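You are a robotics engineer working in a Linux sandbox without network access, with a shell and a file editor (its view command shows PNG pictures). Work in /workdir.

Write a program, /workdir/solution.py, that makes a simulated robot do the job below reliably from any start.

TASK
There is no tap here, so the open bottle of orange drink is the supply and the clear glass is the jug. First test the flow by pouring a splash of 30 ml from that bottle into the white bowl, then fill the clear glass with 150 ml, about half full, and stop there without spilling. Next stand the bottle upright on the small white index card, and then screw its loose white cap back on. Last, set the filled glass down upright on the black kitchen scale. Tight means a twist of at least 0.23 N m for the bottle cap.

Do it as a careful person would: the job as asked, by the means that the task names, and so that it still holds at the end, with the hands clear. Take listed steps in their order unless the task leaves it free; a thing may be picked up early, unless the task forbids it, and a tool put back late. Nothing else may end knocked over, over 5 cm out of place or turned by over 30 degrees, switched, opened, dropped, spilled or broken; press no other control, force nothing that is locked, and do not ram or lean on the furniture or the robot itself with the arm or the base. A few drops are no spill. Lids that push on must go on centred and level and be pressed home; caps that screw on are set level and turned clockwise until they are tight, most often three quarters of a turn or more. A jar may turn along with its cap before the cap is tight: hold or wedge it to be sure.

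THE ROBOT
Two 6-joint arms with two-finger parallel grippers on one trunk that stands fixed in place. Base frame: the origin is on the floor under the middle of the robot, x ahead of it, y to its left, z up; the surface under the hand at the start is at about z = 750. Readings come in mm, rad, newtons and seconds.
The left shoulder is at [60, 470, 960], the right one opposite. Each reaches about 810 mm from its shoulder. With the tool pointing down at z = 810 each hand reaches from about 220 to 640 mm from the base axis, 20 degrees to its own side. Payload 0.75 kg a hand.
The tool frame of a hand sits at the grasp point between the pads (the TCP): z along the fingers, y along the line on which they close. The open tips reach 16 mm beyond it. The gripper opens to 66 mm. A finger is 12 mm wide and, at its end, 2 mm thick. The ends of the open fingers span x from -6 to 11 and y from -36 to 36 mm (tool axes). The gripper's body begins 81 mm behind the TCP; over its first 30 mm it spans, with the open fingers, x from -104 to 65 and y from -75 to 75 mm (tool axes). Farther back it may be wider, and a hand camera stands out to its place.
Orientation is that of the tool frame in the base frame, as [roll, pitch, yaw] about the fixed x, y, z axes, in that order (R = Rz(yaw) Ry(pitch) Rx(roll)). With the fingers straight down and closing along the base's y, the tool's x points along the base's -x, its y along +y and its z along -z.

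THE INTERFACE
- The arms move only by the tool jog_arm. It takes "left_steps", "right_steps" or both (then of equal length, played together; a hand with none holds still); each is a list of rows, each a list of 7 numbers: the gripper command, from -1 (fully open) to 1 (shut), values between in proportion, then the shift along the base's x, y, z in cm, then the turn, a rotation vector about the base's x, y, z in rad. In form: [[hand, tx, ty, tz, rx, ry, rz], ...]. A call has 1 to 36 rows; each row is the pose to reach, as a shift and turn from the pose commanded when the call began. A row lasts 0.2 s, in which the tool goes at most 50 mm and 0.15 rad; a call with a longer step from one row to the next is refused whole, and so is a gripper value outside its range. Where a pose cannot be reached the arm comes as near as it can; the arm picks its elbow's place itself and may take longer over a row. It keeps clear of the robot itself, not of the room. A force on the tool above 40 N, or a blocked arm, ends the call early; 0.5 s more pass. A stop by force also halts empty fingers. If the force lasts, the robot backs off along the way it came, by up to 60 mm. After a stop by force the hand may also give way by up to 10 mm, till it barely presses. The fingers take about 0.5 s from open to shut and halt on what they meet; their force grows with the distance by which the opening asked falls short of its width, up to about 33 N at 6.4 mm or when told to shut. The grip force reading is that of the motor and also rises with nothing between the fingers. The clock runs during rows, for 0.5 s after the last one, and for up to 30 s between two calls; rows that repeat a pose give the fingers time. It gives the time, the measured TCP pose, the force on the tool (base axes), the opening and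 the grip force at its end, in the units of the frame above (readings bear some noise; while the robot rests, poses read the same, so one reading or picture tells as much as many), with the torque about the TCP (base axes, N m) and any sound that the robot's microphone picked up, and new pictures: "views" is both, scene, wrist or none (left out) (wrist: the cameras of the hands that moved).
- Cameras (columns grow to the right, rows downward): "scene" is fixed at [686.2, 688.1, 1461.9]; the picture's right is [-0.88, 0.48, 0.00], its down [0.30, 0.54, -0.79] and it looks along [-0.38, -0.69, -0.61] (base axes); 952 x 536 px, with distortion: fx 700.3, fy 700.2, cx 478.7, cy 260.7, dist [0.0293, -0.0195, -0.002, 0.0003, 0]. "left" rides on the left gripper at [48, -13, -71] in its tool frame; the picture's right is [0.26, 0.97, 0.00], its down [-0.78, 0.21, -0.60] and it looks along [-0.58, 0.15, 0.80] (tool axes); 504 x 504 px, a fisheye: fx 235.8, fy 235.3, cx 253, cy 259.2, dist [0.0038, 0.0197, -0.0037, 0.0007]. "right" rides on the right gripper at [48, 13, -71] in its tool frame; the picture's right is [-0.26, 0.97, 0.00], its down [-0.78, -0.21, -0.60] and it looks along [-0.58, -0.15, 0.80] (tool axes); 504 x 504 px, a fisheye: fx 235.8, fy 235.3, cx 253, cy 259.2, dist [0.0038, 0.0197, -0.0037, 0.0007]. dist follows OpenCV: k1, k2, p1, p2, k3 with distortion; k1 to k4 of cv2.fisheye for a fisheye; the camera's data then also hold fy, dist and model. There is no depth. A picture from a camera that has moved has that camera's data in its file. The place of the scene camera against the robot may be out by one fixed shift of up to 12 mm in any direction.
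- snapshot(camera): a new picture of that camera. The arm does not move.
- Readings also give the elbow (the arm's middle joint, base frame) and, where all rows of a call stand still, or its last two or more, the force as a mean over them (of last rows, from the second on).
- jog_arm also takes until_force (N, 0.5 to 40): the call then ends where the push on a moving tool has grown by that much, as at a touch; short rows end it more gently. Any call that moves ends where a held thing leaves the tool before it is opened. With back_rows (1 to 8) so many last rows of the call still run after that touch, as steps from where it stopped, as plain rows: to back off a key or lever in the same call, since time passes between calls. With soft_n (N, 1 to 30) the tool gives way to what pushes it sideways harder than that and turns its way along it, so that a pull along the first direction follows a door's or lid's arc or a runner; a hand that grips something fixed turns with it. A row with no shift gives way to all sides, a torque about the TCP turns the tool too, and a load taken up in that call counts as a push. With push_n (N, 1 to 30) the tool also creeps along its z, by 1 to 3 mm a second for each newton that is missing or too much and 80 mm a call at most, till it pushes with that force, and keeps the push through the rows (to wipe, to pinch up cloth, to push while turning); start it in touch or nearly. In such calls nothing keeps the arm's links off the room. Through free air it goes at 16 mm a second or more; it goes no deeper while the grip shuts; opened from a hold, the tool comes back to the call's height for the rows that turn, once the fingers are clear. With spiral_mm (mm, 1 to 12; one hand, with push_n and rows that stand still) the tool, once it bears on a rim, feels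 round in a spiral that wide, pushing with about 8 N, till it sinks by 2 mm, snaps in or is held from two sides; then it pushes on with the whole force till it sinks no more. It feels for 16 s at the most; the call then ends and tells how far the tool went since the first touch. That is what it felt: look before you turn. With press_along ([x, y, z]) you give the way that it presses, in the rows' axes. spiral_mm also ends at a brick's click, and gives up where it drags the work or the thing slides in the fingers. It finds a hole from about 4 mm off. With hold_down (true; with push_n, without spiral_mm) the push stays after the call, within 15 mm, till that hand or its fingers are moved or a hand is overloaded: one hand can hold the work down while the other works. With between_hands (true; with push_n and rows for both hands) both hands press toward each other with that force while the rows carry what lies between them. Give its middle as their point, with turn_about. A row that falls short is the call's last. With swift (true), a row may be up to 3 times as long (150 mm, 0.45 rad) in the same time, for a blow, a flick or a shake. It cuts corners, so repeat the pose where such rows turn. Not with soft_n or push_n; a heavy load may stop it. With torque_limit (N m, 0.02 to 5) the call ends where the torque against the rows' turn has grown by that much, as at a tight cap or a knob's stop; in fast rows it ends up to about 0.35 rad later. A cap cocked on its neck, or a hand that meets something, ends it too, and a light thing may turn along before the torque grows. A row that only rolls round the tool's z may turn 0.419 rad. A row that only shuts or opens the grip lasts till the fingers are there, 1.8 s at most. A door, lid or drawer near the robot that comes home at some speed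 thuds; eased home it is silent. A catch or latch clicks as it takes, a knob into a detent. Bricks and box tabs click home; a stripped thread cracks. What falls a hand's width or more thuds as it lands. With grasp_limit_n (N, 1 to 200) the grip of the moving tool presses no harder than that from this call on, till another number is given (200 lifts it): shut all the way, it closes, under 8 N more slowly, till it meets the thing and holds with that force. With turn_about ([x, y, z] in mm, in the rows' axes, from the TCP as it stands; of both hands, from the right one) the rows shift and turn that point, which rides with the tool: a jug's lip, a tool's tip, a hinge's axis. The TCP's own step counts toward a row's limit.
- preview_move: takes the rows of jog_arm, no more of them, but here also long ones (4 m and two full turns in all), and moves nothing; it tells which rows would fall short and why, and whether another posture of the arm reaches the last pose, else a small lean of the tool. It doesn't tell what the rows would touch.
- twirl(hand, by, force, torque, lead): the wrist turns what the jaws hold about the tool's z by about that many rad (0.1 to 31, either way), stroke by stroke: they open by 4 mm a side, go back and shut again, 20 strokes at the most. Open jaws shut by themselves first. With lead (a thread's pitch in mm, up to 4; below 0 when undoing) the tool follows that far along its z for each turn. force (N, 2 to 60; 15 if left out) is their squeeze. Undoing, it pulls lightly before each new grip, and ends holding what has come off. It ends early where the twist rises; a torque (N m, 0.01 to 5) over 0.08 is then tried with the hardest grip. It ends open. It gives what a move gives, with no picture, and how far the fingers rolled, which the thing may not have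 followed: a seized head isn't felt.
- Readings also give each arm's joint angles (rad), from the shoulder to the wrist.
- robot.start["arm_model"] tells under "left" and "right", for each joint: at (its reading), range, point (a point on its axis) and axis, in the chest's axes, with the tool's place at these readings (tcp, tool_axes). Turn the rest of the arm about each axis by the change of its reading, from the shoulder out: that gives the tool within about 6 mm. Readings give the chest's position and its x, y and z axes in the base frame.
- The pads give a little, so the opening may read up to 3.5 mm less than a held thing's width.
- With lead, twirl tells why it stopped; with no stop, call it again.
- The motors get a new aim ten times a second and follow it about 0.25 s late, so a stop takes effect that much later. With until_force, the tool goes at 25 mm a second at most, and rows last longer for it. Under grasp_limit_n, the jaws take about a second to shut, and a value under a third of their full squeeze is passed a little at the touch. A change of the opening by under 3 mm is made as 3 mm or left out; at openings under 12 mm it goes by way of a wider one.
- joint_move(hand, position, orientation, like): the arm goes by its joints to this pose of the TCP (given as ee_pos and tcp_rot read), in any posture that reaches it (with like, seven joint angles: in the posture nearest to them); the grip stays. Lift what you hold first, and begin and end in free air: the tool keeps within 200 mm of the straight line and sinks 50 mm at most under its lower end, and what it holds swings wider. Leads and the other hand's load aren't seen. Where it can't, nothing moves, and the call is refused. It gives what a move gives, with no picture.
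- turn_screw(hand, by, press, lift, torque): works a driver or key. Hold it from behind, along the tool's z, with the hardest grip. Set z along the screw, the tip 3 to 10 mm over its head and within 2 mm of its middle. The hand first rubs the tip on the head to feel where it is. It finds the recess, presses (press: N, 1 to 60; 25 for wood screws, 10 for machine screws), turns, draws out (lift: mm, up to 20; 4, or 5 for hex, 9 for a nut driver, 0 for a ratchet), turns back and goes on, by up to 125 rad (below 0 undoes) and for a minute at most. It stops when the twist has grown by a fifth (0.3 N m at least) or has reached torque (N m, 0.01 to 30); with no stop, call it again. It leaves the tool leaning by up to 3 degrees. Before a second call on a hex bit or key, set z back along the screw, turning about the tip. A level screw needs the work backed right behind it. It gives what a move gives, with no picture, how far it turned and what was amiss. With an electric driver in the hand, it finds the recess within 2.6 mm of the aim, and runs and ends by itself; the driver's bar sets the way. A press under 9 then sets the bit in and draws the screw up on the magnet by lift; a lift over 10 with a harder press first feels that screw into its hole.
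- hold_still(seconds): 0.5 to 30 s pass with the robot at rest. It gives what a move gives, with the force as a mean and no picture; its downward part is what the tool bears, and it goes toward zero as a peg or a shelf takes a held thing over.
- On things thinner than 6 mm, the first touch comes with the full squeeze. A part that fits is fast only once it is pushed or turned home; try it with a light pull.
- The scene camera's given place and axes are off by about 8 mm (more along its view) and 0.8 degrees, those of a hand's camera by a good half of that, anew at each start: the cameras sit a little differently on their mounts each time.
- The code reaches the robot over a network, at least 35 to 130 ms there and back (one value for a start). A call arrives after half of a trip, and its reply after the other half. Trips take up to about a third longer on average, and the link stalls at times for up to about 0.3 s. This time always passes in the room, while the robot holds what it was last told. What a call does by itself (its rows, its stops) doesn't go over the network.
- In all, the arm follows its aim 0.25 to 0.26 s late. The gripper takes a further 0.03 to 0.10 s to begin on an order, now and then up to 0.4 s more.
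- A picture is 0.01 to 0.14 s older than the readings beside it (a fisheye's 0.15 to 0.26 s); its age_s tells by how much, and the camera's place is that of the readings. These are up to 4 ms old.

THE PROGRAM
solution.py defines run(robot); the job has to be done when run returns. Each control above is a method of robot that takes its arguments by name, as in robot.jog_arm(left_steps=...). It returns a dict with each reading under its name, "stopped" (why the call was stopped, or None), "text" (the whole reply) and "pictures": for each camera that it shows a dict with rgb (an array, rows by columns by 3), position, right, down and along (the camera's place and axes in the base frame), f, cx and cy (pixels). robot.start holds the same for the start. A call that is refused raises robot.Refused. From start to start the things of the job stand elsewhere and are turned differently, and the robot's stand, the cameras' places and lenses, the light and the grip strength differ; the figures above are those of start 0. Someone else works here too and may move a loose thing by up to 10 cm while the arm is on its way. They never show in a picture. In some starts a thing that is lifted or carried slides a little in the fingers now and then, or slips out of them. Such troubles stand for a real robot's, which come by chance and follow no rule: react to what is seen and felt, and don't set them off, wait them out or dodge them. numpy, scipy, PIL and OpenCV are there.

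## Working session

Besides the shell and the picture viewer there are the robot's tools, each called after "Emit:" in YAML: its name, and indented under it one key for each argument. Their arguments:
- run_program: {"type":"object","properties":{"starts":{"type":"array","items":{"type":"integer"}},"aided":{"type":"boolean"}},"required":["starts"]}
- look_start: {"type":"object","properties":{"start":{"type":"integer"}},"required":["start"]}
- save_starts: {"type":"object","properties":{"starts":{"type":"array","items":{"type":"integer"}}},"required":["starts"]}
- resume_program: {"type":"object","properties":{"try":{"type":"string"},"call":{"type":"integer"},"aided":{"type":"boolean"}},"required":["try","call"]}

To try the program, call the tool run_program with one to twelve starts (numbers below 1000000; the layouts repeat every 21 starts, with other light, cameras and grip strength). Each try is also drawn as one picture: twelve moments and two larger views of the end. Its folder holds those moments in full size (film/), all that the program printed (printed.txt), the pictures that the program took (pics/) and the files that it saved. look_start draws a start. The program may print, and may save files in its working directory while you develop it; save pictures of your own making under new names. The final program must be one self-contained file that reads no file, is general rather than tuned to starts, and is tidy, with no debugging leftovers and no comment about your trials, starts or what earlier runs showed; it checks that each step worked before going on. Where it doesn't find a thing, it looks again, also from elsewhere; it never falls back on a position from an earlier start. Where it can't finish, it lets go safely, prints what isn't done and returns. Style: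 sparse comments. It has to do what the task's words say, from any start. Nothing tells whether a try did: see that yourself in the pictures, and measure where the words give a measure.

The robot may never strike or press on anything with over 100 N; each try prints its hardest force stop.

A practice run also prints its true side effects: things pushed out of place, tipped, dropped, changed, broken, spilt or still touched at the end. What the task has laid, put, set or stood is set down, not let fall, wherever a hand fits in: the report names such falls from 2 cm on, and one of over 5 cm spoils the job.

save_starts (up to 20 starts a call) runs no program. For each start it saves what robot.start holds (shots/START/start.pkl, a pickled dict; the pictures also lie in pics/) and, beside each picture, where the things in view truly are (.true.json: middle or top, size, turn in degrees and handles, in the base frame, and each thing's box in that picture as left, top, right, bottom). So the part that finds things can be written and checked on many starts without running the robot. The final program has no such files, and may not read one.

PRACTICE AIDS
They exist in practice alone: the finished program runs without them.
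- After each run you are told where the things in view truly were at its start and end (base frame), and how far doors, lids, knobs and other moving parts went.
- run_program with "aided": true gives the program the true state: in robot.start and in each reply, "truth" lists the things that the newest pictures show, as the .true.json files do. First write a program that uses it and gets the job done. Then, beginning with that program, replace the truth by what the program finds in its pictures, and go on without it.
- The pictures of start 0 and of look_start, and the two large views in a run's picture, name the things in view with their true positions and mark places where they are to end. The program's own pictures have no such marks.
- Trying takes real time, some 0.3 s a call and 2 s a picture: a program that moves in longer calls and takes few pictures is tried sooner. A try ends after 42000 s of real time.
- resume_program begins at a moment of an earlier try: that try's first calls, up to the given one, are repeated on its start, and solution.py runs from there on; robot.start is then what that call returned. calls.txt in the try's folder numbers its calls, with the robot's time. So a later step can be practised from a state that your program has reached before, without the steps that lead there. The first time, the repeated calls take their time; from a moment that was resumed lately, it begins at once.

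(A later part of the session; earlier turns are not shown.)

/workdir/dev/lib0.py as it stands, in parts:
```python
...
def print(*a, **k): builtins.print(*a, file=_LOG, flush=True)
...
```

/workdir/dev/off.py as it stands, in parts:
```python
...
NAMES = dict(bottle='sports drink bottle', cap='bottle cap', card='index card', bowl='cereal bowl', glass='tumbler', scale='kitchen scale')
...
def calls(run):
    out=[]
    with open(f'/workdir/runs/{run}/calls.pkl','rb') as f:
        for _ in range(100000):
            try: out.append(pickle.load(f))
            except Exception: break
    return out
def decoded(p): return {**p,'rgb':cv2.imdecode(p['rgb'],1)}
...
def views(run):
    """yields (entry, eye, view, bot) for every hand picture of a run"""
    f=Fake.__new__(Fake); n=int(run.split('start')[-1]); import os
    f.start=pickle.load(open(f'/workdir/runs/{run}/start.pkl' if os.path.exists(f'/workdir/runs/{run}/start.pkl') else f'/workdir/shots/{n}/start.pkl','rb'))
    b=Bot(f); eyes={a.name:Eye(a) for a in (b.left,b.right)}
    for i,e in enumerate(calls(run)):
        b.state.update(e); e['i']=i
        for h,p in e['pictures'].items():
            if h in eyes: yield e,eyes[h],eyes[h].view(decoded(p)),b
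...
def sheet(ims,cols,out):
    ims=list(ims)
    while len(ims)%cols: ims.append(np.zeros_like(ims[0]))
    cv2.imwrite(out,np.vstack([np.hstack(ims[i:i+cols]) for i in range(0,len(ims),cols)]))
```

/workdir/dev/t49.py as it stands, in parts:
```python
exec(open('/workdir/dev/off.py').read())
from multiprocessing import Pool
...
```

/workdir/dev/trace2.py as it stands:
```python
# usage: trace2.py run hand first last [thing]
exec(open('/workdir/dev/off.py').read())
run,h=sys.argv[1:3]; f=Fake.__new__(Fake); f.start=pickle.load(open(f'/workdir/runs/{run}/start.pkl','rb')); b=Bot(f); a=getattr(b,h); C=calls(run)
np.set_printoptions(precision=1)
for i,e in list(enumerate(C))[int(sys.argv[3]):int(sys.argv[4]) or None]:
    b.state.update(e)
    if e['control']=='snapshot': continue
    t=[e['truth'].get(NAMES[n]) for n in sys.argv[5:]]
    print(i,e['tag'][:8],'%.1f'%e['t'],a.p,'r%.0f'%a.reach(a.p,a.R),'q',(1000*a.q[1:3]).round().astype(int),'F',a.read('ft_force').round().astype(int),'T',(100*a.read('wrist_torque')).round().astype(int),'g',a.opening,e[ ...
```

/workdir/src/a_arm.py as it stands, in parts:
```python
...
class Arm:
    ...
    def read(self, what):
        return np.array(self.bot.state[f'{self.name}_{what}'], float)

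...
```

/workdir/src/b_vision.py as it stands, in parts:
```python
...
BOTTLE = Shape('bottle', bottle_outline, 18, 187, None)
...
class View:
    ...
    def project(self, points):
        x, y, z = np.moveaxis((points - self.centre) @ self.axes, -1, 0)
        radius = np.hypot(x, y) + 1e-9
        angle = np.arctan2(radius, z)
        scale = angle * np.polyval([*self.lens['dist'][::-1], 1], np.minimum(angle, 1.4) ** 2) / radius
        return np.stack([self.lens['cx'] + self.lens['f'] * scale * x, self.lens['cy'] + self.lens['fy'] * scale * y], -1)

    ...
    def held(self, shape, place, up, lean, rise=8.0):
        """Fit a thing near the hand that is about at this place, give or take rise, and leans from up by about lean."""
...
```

View /workdir/view/f3.png

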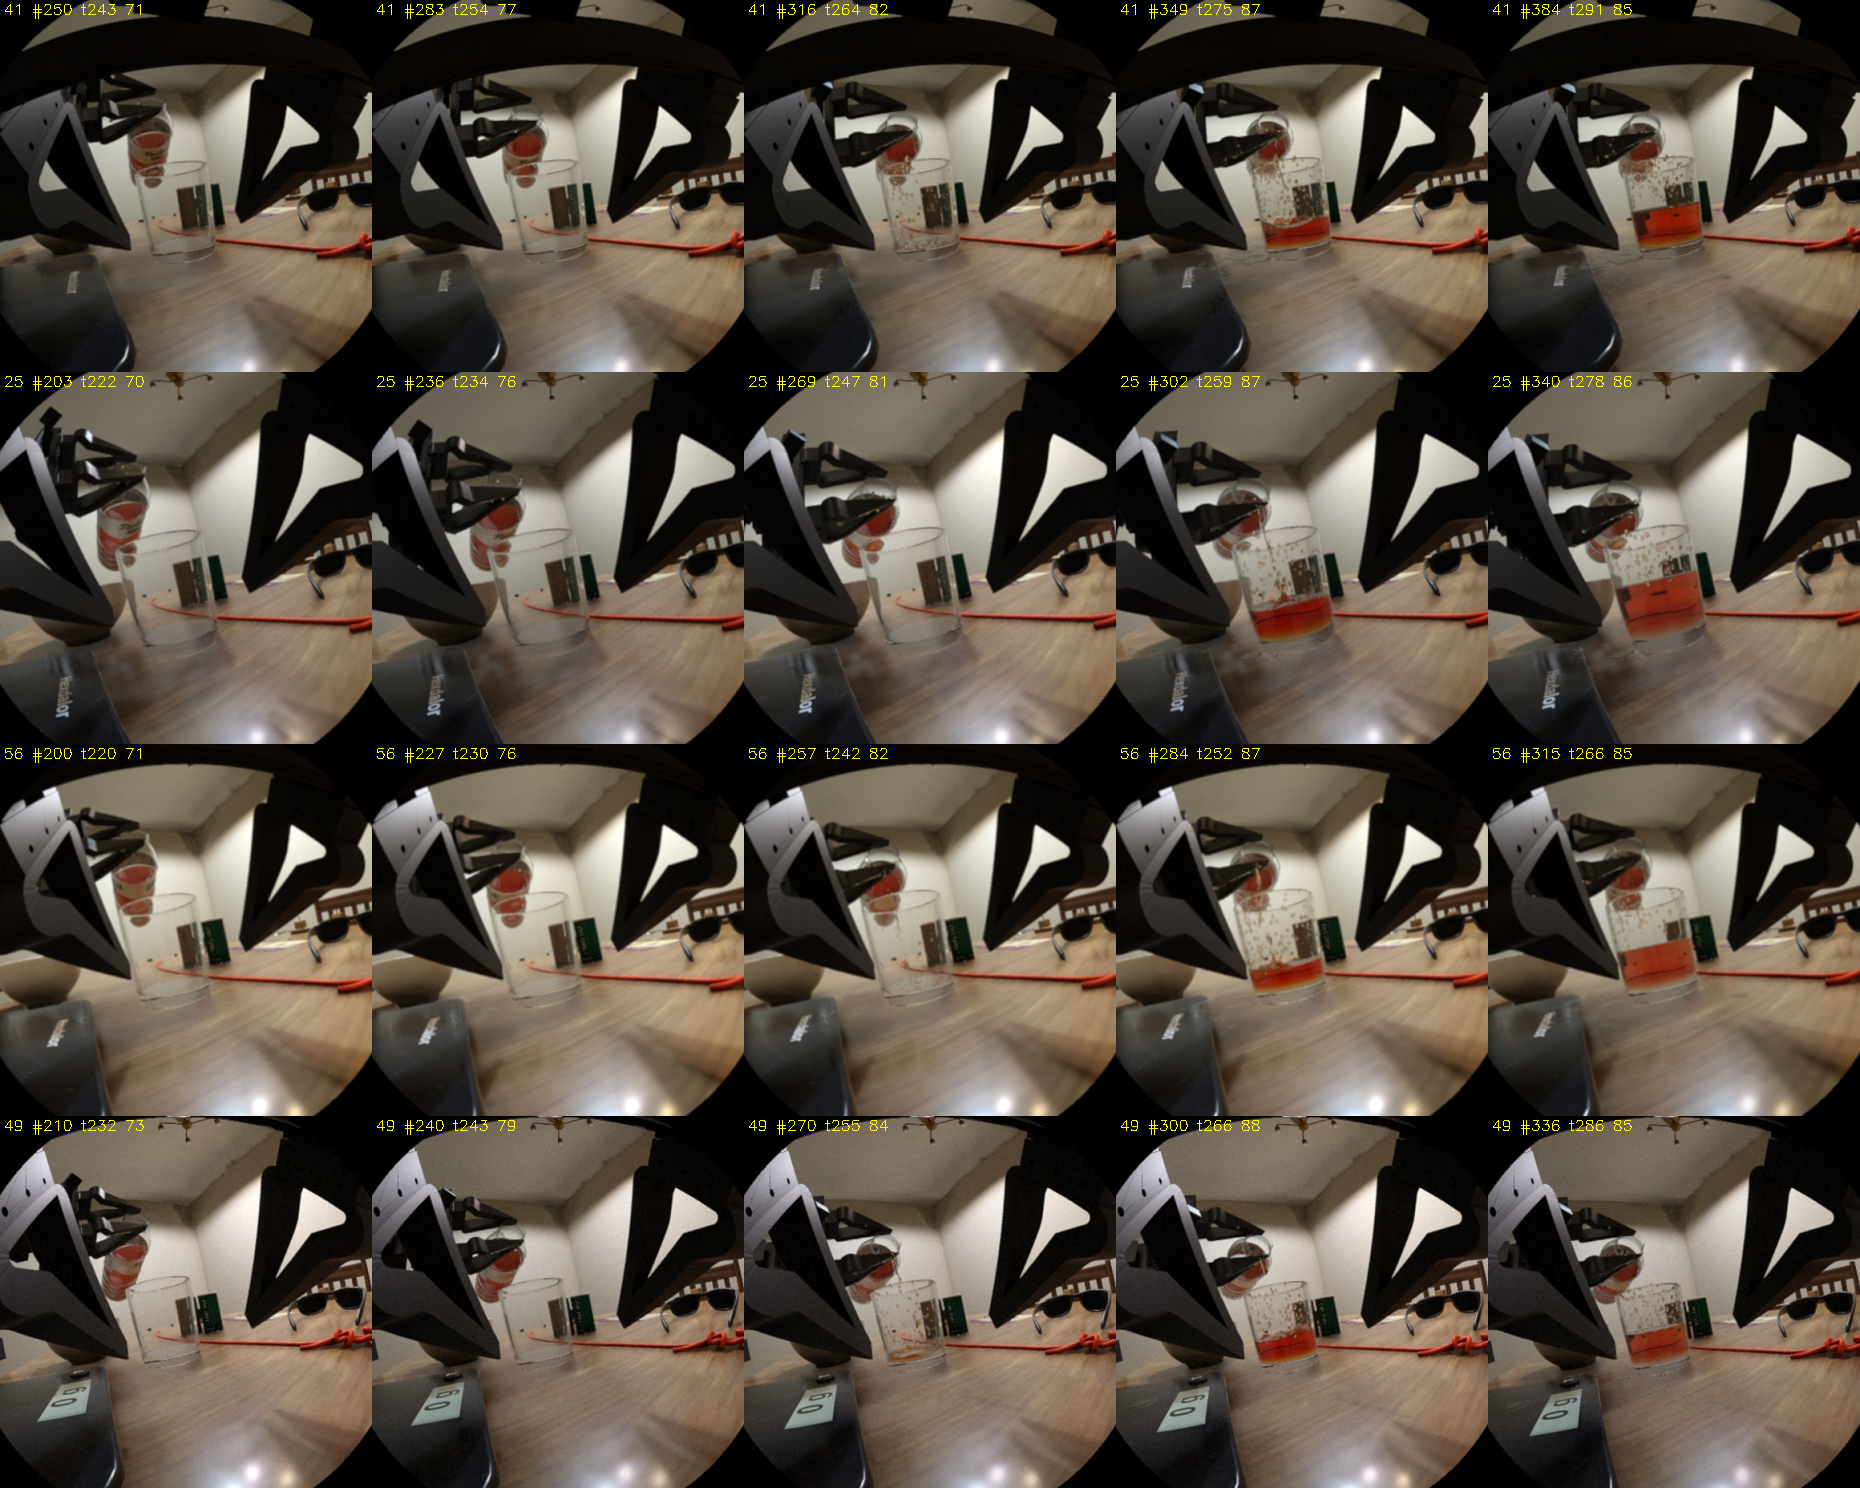

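```bash
cd /workdir; cat > dev/t50.py <<'E'
exec(open('/workdir/dev/off.py').read())
ims=[]
for n,ks in ((41,(.55,.62,.7,.8,.9)),(25,(.66,.72,.78,.84,.92)),(49,(.55,.62,.7,.8,.9))):
    run=f'021_start{n}'; C=calls(run)
    idx=[i for i,e in enumerate(C) if e['tag']=='GG' and 'right' in e['pictures']]
    for k in ks:
        i=idx[int(k*(len(idx)-1))]; im=decoded(C[i]['pictures']['right'])['rgb'][::-1,::-1,::-1].copy()
        y0={41:115,25:135,49:140}[n]; x0={41:135,25:115,49:105}[n]
        im=cv2.resize(im[y0:y0+215,x0:x0+150],None,fx=2.5,fy=2.5,interpolation=cv2.INTER_CUBIC); im=(255*(im/255.)**.65).astype(np.uint8)
        cv2.putText(im,f"{n} #{i} t{C[i]['t']:.0f} {C[i]['truth'][NAMES['bottle']].get('tilt')}",(3,14),0,.5,(0,255,255),1); ims.append(im)
sheet(ims,5,'/workdir/view/f3.png')
E
python3 dev/t50.py
```

```text
(no output)
```

View /workdir/view/f3.png

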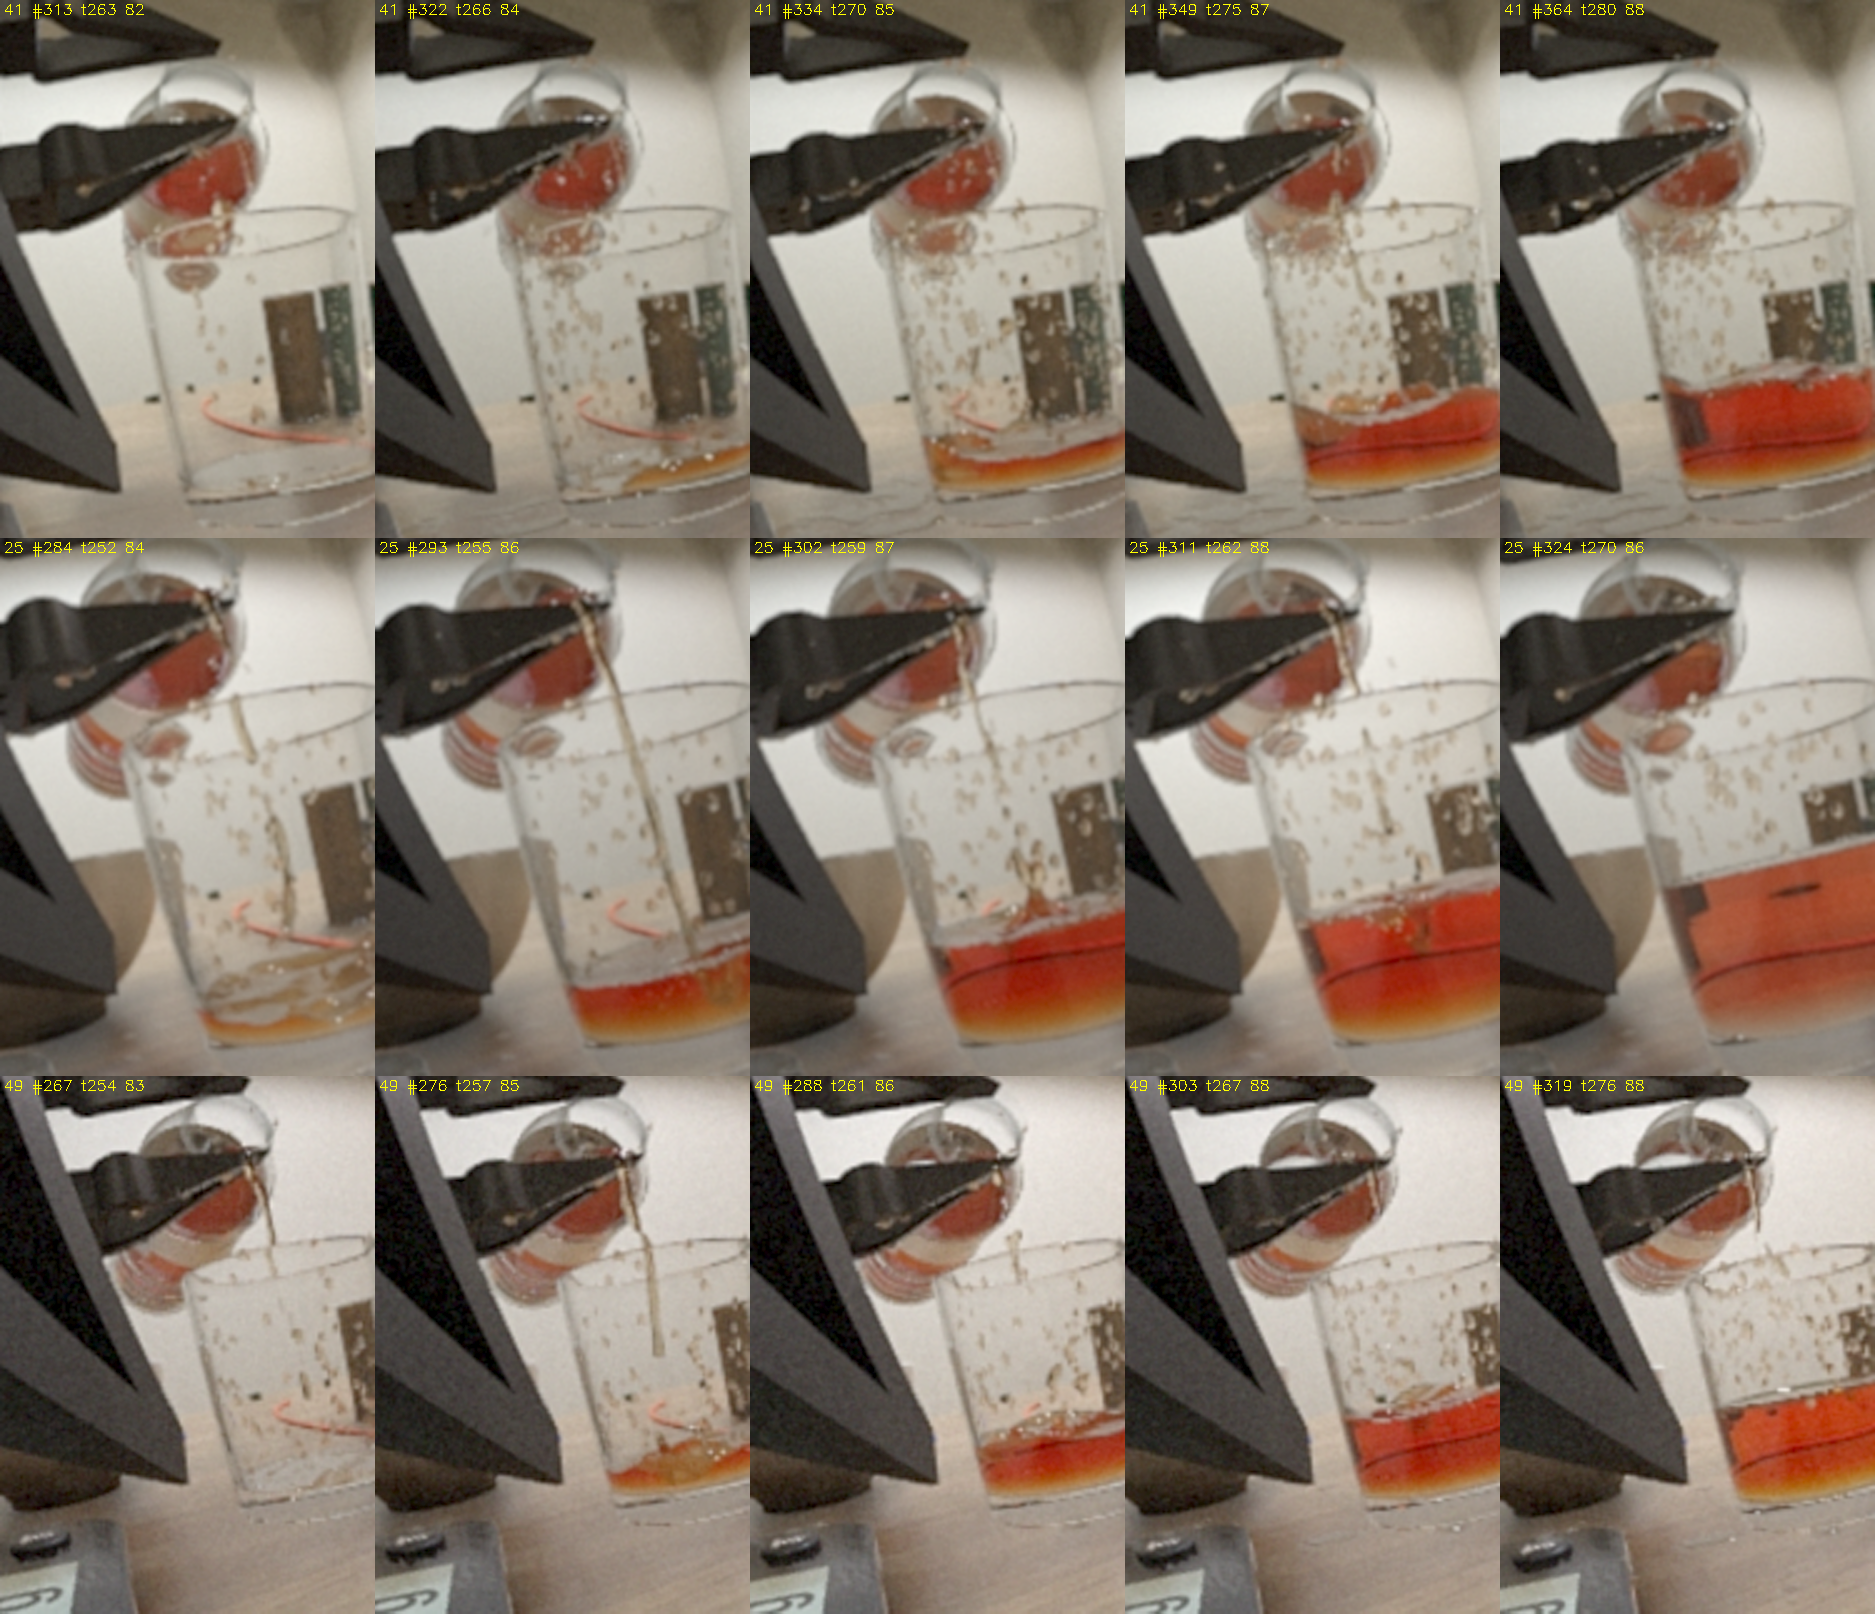

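```bash
cd /workdir; for r in runs/021* runs/022*; do echo "== ${r#runs/} $(grep -E '^set_opening\[0\]|^pick_up|held take_bottle|held hoist_b' $r/log.txt | head -5 | sed -E -e 's/^(set_opening|pick_up)[^g]* g ([0-9.]+) .*/g\2/' -e 's/ *held [a-z_]+ bottle ([0-9.]+) at (\[[^]]*\]) axis.*/\1\2/' | tr -s ' ' | tr '\n' ' ') pour: $(grep -E 'held (pour|weigh) bottle' $r/log.txt | sed -E -e 's/ *held [a-z_]+ bottle ([0-9.]+) at \[ *([-0-9.]+).*/\2/' | head -12| tr '\n' ' ')"; done
```

```text
== 021_start1 g35.2 0.74[-3.7 0.3 10. ] g34.8 0.66[-4. 0.7 9.5] 0.81[-3.5 0.5 8.6]  pour: -3.6 -2.6 -3.3 
== 021_start25 g37.5 0.74[-1.4 0.3 7.9] g35.3 0.81[-3.7 0.5 8.1] 0.7[ 4.5 -0.2 0.7]  pour: -3.6 -5.8 -3.7 -3.2 -5.4 -1.9 -1.9 -2.1 -2.5 
== 021_start32 g35.7 0.79[-2.5 0.4 9.9] g35.7 0.78[-2.2 0.3 9.4] 0.8[-6.1 0.8 7.4]  pour: -5.9 -7.5 -4.2 -7.6 -11.6 -4.5 -7.7 -16.5 -2.9 
== 021_start36 g36.4 0.72[-2.3 0.3 9.4] g34.6 0.82[-6.3 0.7 8.8] 0.79[-6.4 0.6 9. ]  pour: -6.4 -8.6 -3.7 -10.4 -10.5 -2.2 -7.2 -6.2 -0.7 
== 021_start41 g36.0 0.74[-1.8 -0.1 9.1] g35.2 0.74[-3.1 0.3 8.9] 0.71[-3.5 0.3 9.5]  pour: -3.5 -3.7 -2.8 -3. -5.8 -5.6 -7.2 -9.1 -3.2 
== 021_start43 g35.7 0.76[-2.8 0.2 11.8] g35.5 0.77[-2.8 -0.1 7.6] g34.6  pour: -4. -5.1 -4.8 
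== 021_start45 g35.3 0.79[-4.1 0.2 9.6] g35.0 0.71[-3.5 0.1 8.3] 0.71[-4.6 0.4 7.8]  pour: -4.5 -6. -3.8 
== 021_start49 g35.3 0.75[-3.7 0.3 8.8] g35.3 0.69[-3.4 0.1 8.3] 0.72[-3.4 0.2 8.2]  pour: -3.5 -3.4 -3.1 -6.6 -9.3 -3.5 -3.8 -8.9 -3.1 
== 021_start54 g35.1 0.74[-2.6 0.3 9.2] g34.8 0.72[-3.8 0.2 9.7] 0.73[-3.2 0.2 9.1]  pour: -3.4 -3.1 -3.1 
== 021_start56 g35.7 0.77[-2.6 0.3 9.8] g34.6 0.72[-3.1 0.2 8. ] 0.76[-4. 0.5 9.3]  pour: -4.1 -5.2 -3.2 -3.9 -3.6 -3.9 -2.4 -2.9 -1.2 
== 022_start0 g36.3 0.76[-1.7 0.5 6.9] g35.9 0.75[-1.4 0.5 6.8] 0.76[-1.4 0.6 6.5]  pour: -4.3 -4.6 
== 022_start1 g36.8 0.73[-0.8 0.3 8.8] g34.8 0.74[-3.9 0.5 9.7] 0.8[-4.4 1. 10.5]  pour: -8. -7.8 
== 022_start11 g35.7 0.76[-2.7 0.1 8.5] g35.7 0.79[-2.8 -0.1 8.5] 0.78[-3.3 -0.1 9. ]  pour: 1. 1.8 
== 022_start12 g34.6 0.81[-4. 0.4 9.3] g34.6 0.8[-4.5 0.9 10.1] 0.79[-5.1 1.2 10.8]  pour: -7.5 -5. 
== 022_start19 g35.2 0.71[-2.6 0.2 8.7] g35.2 0.71[-2.7 0.4 9. ] 0.7[-2.8 0.4 8.6]  pour: 1. 1.1 -5.9 
== 022_start2 g35.9 0.78[-2.4 0.8 11.7] g35.8 0.77[-2.4 0.2 10.5] g35.4  pour: 
== 022_start25 g39.0 0.77[0.1 0.5 8.1] g34.6 0.79[-4.3 0.7 8. ] 0.72[-6.7 0.5 10.9]  pour: -3.4 -7.2 
== 022_start36 g36.0 0.76[-3.3 0.7 11.5] g36.8 0.75[-1.6 0. 9.9] g36.8  pour: -0.2 -4.9 
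== 022_start41 g36.0 0.77[-2. 0.2 9.5] g35.2 0.77[-3.2 0.3 9.4] 0.79[-3.3 0.6 9.7]  pour: 0. -0.1 -2. 
== 022_start45 g37.4 0.73[-1.4 0.4 8.6] g34.6 0.77[-4.6 0.3 8.4] 0.75[-3.1 0.5 6.9]  pour: -13.2 
== 022_start7 g36.0 0.81[-2.9 0.8 9.3] g38.8 0.79[0.7 0.5 9.5] g34.7  pour: -7.9 -6.1 
== 022_start9 g35.7 0.75[-3. 0.3 10.2] g34.6 0.75[-4.6 0.3 9.9] 0.74[-4.7 0.3 9.8]  pour: -2.4 -0.9 
```

```bash
cd /workdir; cat > dev/t51.py <<'E'
exec(open('/workdir/dev/off.py').read())
ims=[]
for n in (41,25,49,56,32):
    run=f'021_start{n}'; got=[]
    for e,eye,v,b in views(run):
        a=eye.arm
        if a.name=='left' and 33<a.opening<37 and e['tag'] in ('pour','GB','GG','weigh') and e['truth'][NAMES['bottle']].get('tilt',0)>78:
            got.append((e,v,a.p,a.R))
    for e,v,p,R in (got[len(got)//4],got[-3]) if got else ():
        s=v.held(BOTTLE,p+R@[-4,0,8],R@[1,0,-.06]/np.hypot(1,.06),0.08)
        print(n,e['i'],e['tag'],round(s.score,2),R.T@(s.place-p),np.degrees(R.T@s.up))
        c=v.project(p+R@[8,0,8]).astype(int); im=v.lens['rgb'][c[1]-110:c[1]+90,c[0]-100:c[0]+100,::-1]
        im=cv2.resize((255*(im/255.)**.7).astype(np.uint8),(370,370),interpolation=cv2.INTER_CUBIC); cv2.putText(im,f"{n} #{e['i']}",(3,14),0,.5,(0,255,255),1); ims.append(im)
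sheet(ims[::2]+ims[1::2],5,'/workdir/view/f3.png')
E
timeout 500 python3 dev/t51.py
```

```text
41 174 pour 0.39 [-1.63 -0.43  7.54] [56.82  1.45 -7.23]
41 376 pour 0.43 [-2.03 -0.22 13.73] [57.25 -2.05 -0.95]
25 128 pour 0.44 [ 2.42 -0.48 -5.44] [56.95  2.37 -5.87]
25 332 pour 0.42 [-5.71 -0.1   4.03] [56.64 -2.19 -8.34]
49 118 pour 0.36 [ 1.08 -0.77  3.15] [56.7  -2.41 -7.9 ]
49 328 pour 0.39 [-7.62  0.58  3.61] [56.83 -1.38 -7.2 ]
56 126 pour 0.49 [ 2.29 -2.32  3.77] [57.02 -2.29 -5.1 ]
56 307 pour 0.52 [ 2.33 -2.13  3.02] [57.04 -2.31 -4.91]
32 141 pour 0.42 [-6.54  1.58  8.32] [57.03 -0.11 -5.54]
32 333 pour 0.4 [-10.76   1.85  11.47] [57.08  1.94 -4.6 ]
```

View /workdir/view/f3.png

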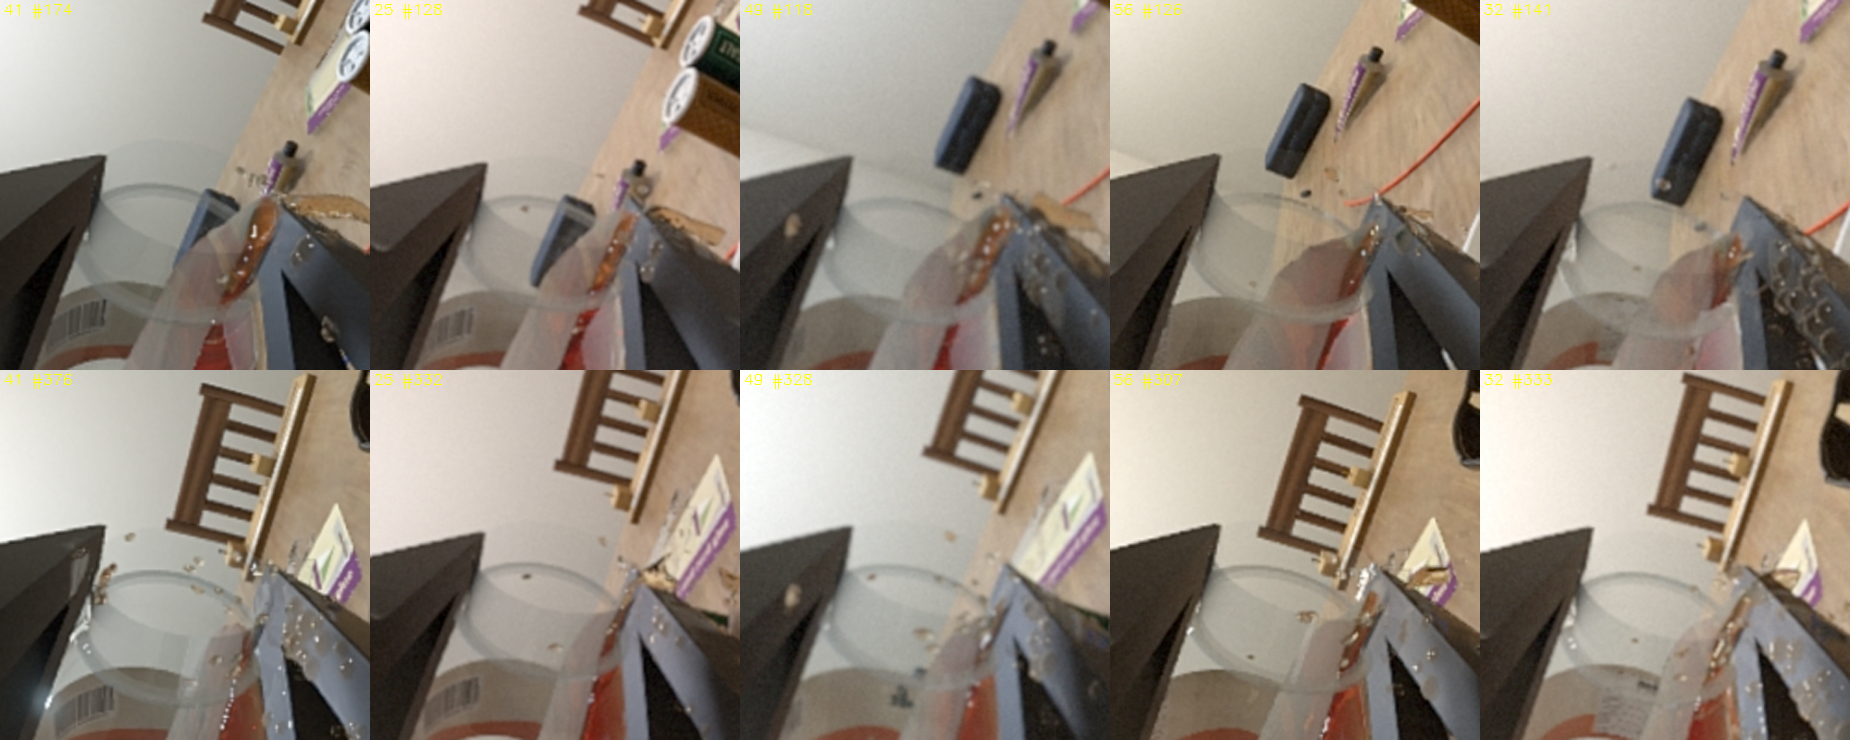

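```bash
cd /workdir; for n in 19 2; do echo == $n; sed -n '9,24p' runs/022_start$n/log.txt | cut -c1-150; done; python3 dev/trace2.py 022_start2 left 36 47 bottle | cut -c1-170; echo; for n in 36 9; do echo == $n; grep -n "take_cap\|survey cap" runs/022_start$n/log.txt | cut -c1-130 | head -12; done
```

```text
== 19
  held take_bottle bottle 0.71 at [-2.6  0.2  8.7] axis [57.1  0.9 -4.3]
pick_up[42]  36.7 l [489.4  19.2 975.3] F [-2, 2, -14] Tz 0.08 g 35.2 bottle[491,6,890]y-10t0
  held take_bottle bottle 0.71 at [-2.7  0.4  9. ] axis [57.2 -1.  -2.8]
hoist[1060]  40.3 l [ 488.4   21.5 1058.6] F [-1, 1, -15] Tz 0.08 g 35.2 bottle[490,10,974]y-9t0
  held hoist_bottle bottle 0.7 at [-2.8  0.4  8.6] axis [57.1 -1.  -4. ]
  find pour bowl 0.92 [409.  407.3 810.5] up [-2.8  2.8] d 20.91
  held pour bottle 0.68 at [ 1.  -1.3  3.1] axis [56.8  3.8 -6.9]
  find pour bowl 0.45 [423.1 395.  814.6] up [0.  0.3] d 18.72
  find pour bowl 0.86 [414.3 404.4 813. ] up [-1.9  2.3] d 6.02
  held pour bottle 0.46 at [ 1.1 -0.7  3.8] axis [ 55.2  -2.8 -15. ]
  find pour bowl 0.43 [423.5 394.9 813.7] up [-0.   0.3] d 13.21
  find pour bowl 0.83 [416.1 403.3 813.9] up [-1.9  2. ] d 2.09
  held pour bottle 0.46 at [-5.9 -0.7  8. ] axis [ 55.    1.5 -15.9]
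  find pour bowl 0.47 [423.8 395.1 813. ] up [-0.1  0.6] d 11.27
TROUBLE Trouble pour the bottle could not be brought over the bowl
try: fn(robot)
== 2
set_opening[66]  32.5 l [490.7 -19.7 946.1] F [6, -10, -7] Tz 0.04 g 65.9 bottle[493,-27,852]y30t0
  find take_bottle bottle 0.85 [502.1 -21.6 940.1] up [-1.3  0.9] d 2.16
  find take_bottle bottle 0.83 [502.  -23.2 943.4] up [-1.1  1. ] d 1.61
  find take_bottle bottle 0.75 [499.7 -22.3 944.4] up [-1.   1.1] d 2.45
set_opening[0]  50.1 l [492.  -17.7 946. ] F [5, -13, -3] Tz -0.13 g 35.8 bottle[493,-25,852]y30t0
  held take_bottle bottle 0.77 at [-2.4  0.2 10.5] axis [57.1 -0.3 -4.5]
pick_up[42]  53.5 l [507.1 -39.3 988.5] F [-2, 4, -14] Tz 0.06 g 35.4 bottle[508,-47,895]y30t1
  held take_bottle bottle 0.75 at [-2.9  0.5 10.5] axis [57.2  0.6 -4. ]
stretch[]  60.2 l [ 473.7    7.5 1061.3] F [4, -9, 0] Tz -0.06 g 35.4 bottle[476,-1,969]y43t1
hoist[1060]  60.2 l [ 473.7    7.5 1061.3] F [4, -9, 0] Tz -0.06 g 35.4 bottle[476,-1,969]y43t1
  held hoist_bottle bottle 0.8 at [-3.2  0.8 10.8] axis [57.1  0.8 -4.5]
TROUBLE Trouble pour the left arm did not arrive
 1626, in steps
    WATCH[:] = watch; step(); log('DID', name, j.bot.state['t'], told(*NAMES))
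                      ~~~~^^
  File "solution.py", line 1554, in g
36 hoist_bo 58.8 [ 476.8    2.  1080.9] r517 q [ 574 1292] F [ -1   0 -13] T [  7 -25  28] g 35.4 30.7  [479, -6, 989] y43 t1
37 hoist_bo 60.2 [ 473.7    7.5 1061.3] r506 q [ 574 1363] F [ 4 -9  0] T [ -4  39 -37] g 35.4 30.9  [476, -1, 969] y43 t1
39 pour 65.2 [ 255.4  352.1 1077.6] r252 q [-319 2482] F [  5 -12  -6] T [-13   9 -50] g 35.3 30.6  [258, 348, 984] y76 t3
40 pour 69.9 [260.4 345.7 990.1] r268 q [ -79 2424] F [  8 -10   8] T [-22 -77  16] g 34.7 27.8  [226, 414, 935] y49 t57
41 pour 71.1 [260.5 345.5 989.2] r268 q [ -73 2424] F [ 13 -18   8] T [-101  -34  -40] g 34.7 28.3  [227, 414, 934] y49 t57
42 pour 72.4 [260.6 346.5 989.1] r267 q [ -63 2426] F [ 15 -17  10] T [-116   -9  -17] g 34.7 28.5  [227, 415, 934] y50 t57
43 pour 73.7 [260.6 348.3 991.6] r267 q [ -77 2426] F [ 14 -23   2] T [-105  -79  -52] g 34.8 29.2  [227, 416, 936] y51 t56
44 pour 74.9 [261.3 347.5 989.5] r267 q [ -59 2426] F [ 16 -18  10] T [-100  -57  -18] g 34.8 28.8  [227, 416, 935] y51 t57
45 pour 79.6 [ 326.9  361.2 1061.5] r252 q [-222 2482] F [ 2 -1  2] T [-31  61 -23] g 34.6 28.6  [351, 372, 969] y72 t14
46 pour 80.6 [ 326.8  361.3 1060.6] r251 q [-220 2484] F [ 2 -1  1] T [-27  54 -20] g 34.6 28.2  [351, 372, 969] y72 t14

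== 36
44:  find survey cap 0.61 [197.1 101.5 759.7] up [-3.2 -1.8] d 266.0
46:  find survey cap 0.99 [365.8 -41.6 773.6] up [-0.6 -2.7] d 83.6
66:  find take_cap cap 0.4 [ 503.3 -104.8  764.6] up [ 2.9 -1.7] d 151.37
67:  find survey cap 0.98 [366.  -44.7 774.2] up [-0.8 -2.8] d 81.99
68:  find take_cap cap 0.38 [ 501.6 -103.3  765.1] up [ 2.3 -1.7] d 147.78
69:  find survey cap 0.98 [365.  -41.6 773.5] up [-1.  -2.7] d 84.31
70:  find take_cap cap 0.63 [450.2 -63.6 761.9] up [ 0.9 -0.9] d 88.08
71:  find survey cap 0.98 [367.4 -43.8 774.5] up [-0.7 -2.9] d 81.13
72:  find take_cap cap 0.47 [ 504.3 -102.6  763. ] up [ 2.9 -1.4] d 149.04
73:  find survey cap 0.98 [367.6 -40.3 772.7] up [-0.6 -2.6] d 82.6
74:  find take_cap cap 0.51 [ 503.9 -103.6  764.3] up [ 2.8 -1.3] d 150.31
75:  find survey cap 0.98 [367.  -42.  773.2] up [-0.8 -2.7] d 82.26
== 9
45:  find survey cap 0.64 [381.2 100.2 758. ] up [-0.9 -3.6] d 138.65
47:  find survey cap 0.99 [410.1 -96.1 771.2] up [-0.9 -1.6] d 33.95
67:  find take_cap cap 0.44 [ 516.6 -145.4  757.6] up [ 1.3 -0.4] d 117.34
68:  find survey cap 0.97 [412.  -96.  770.9] up [-0.8 -1.5] d 32.23
69:  find take_cap cap 0.44 [ 515.3 -144.1  755.8] up [ 1.2 -0.1] d 113.89
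70:  find survey cap 0.98 [411.  -94.2 769.9] up [-0.8 -1.2] d 32.28
71:  find take_cap cap 0.45 [ 516.5 -145.2  756.6] up [ 1.2 -0.4] d 117.14
72:  find survey cap 0.98 [411.9 -95.3 770.1] up [-0.8 -1.4] d 32.02
73:  find take_cap cap 0.47 [ 518.2 -144.3  755.6] up [ 1.2 -0.1] d 117.11
74:  find survey cap 0.97 [411.9 -95.6 770.8] up [-0.9 -1.5] d 32.16
75:  find take_cap cap 0.5 [ 517.2 -144.1  754.7] up [ 1.  -0.1] d 115.97
76:  find survey cap 0.97 [413.4 -94.5 770.6] up [-0.7 -1.3] d 30.32
```

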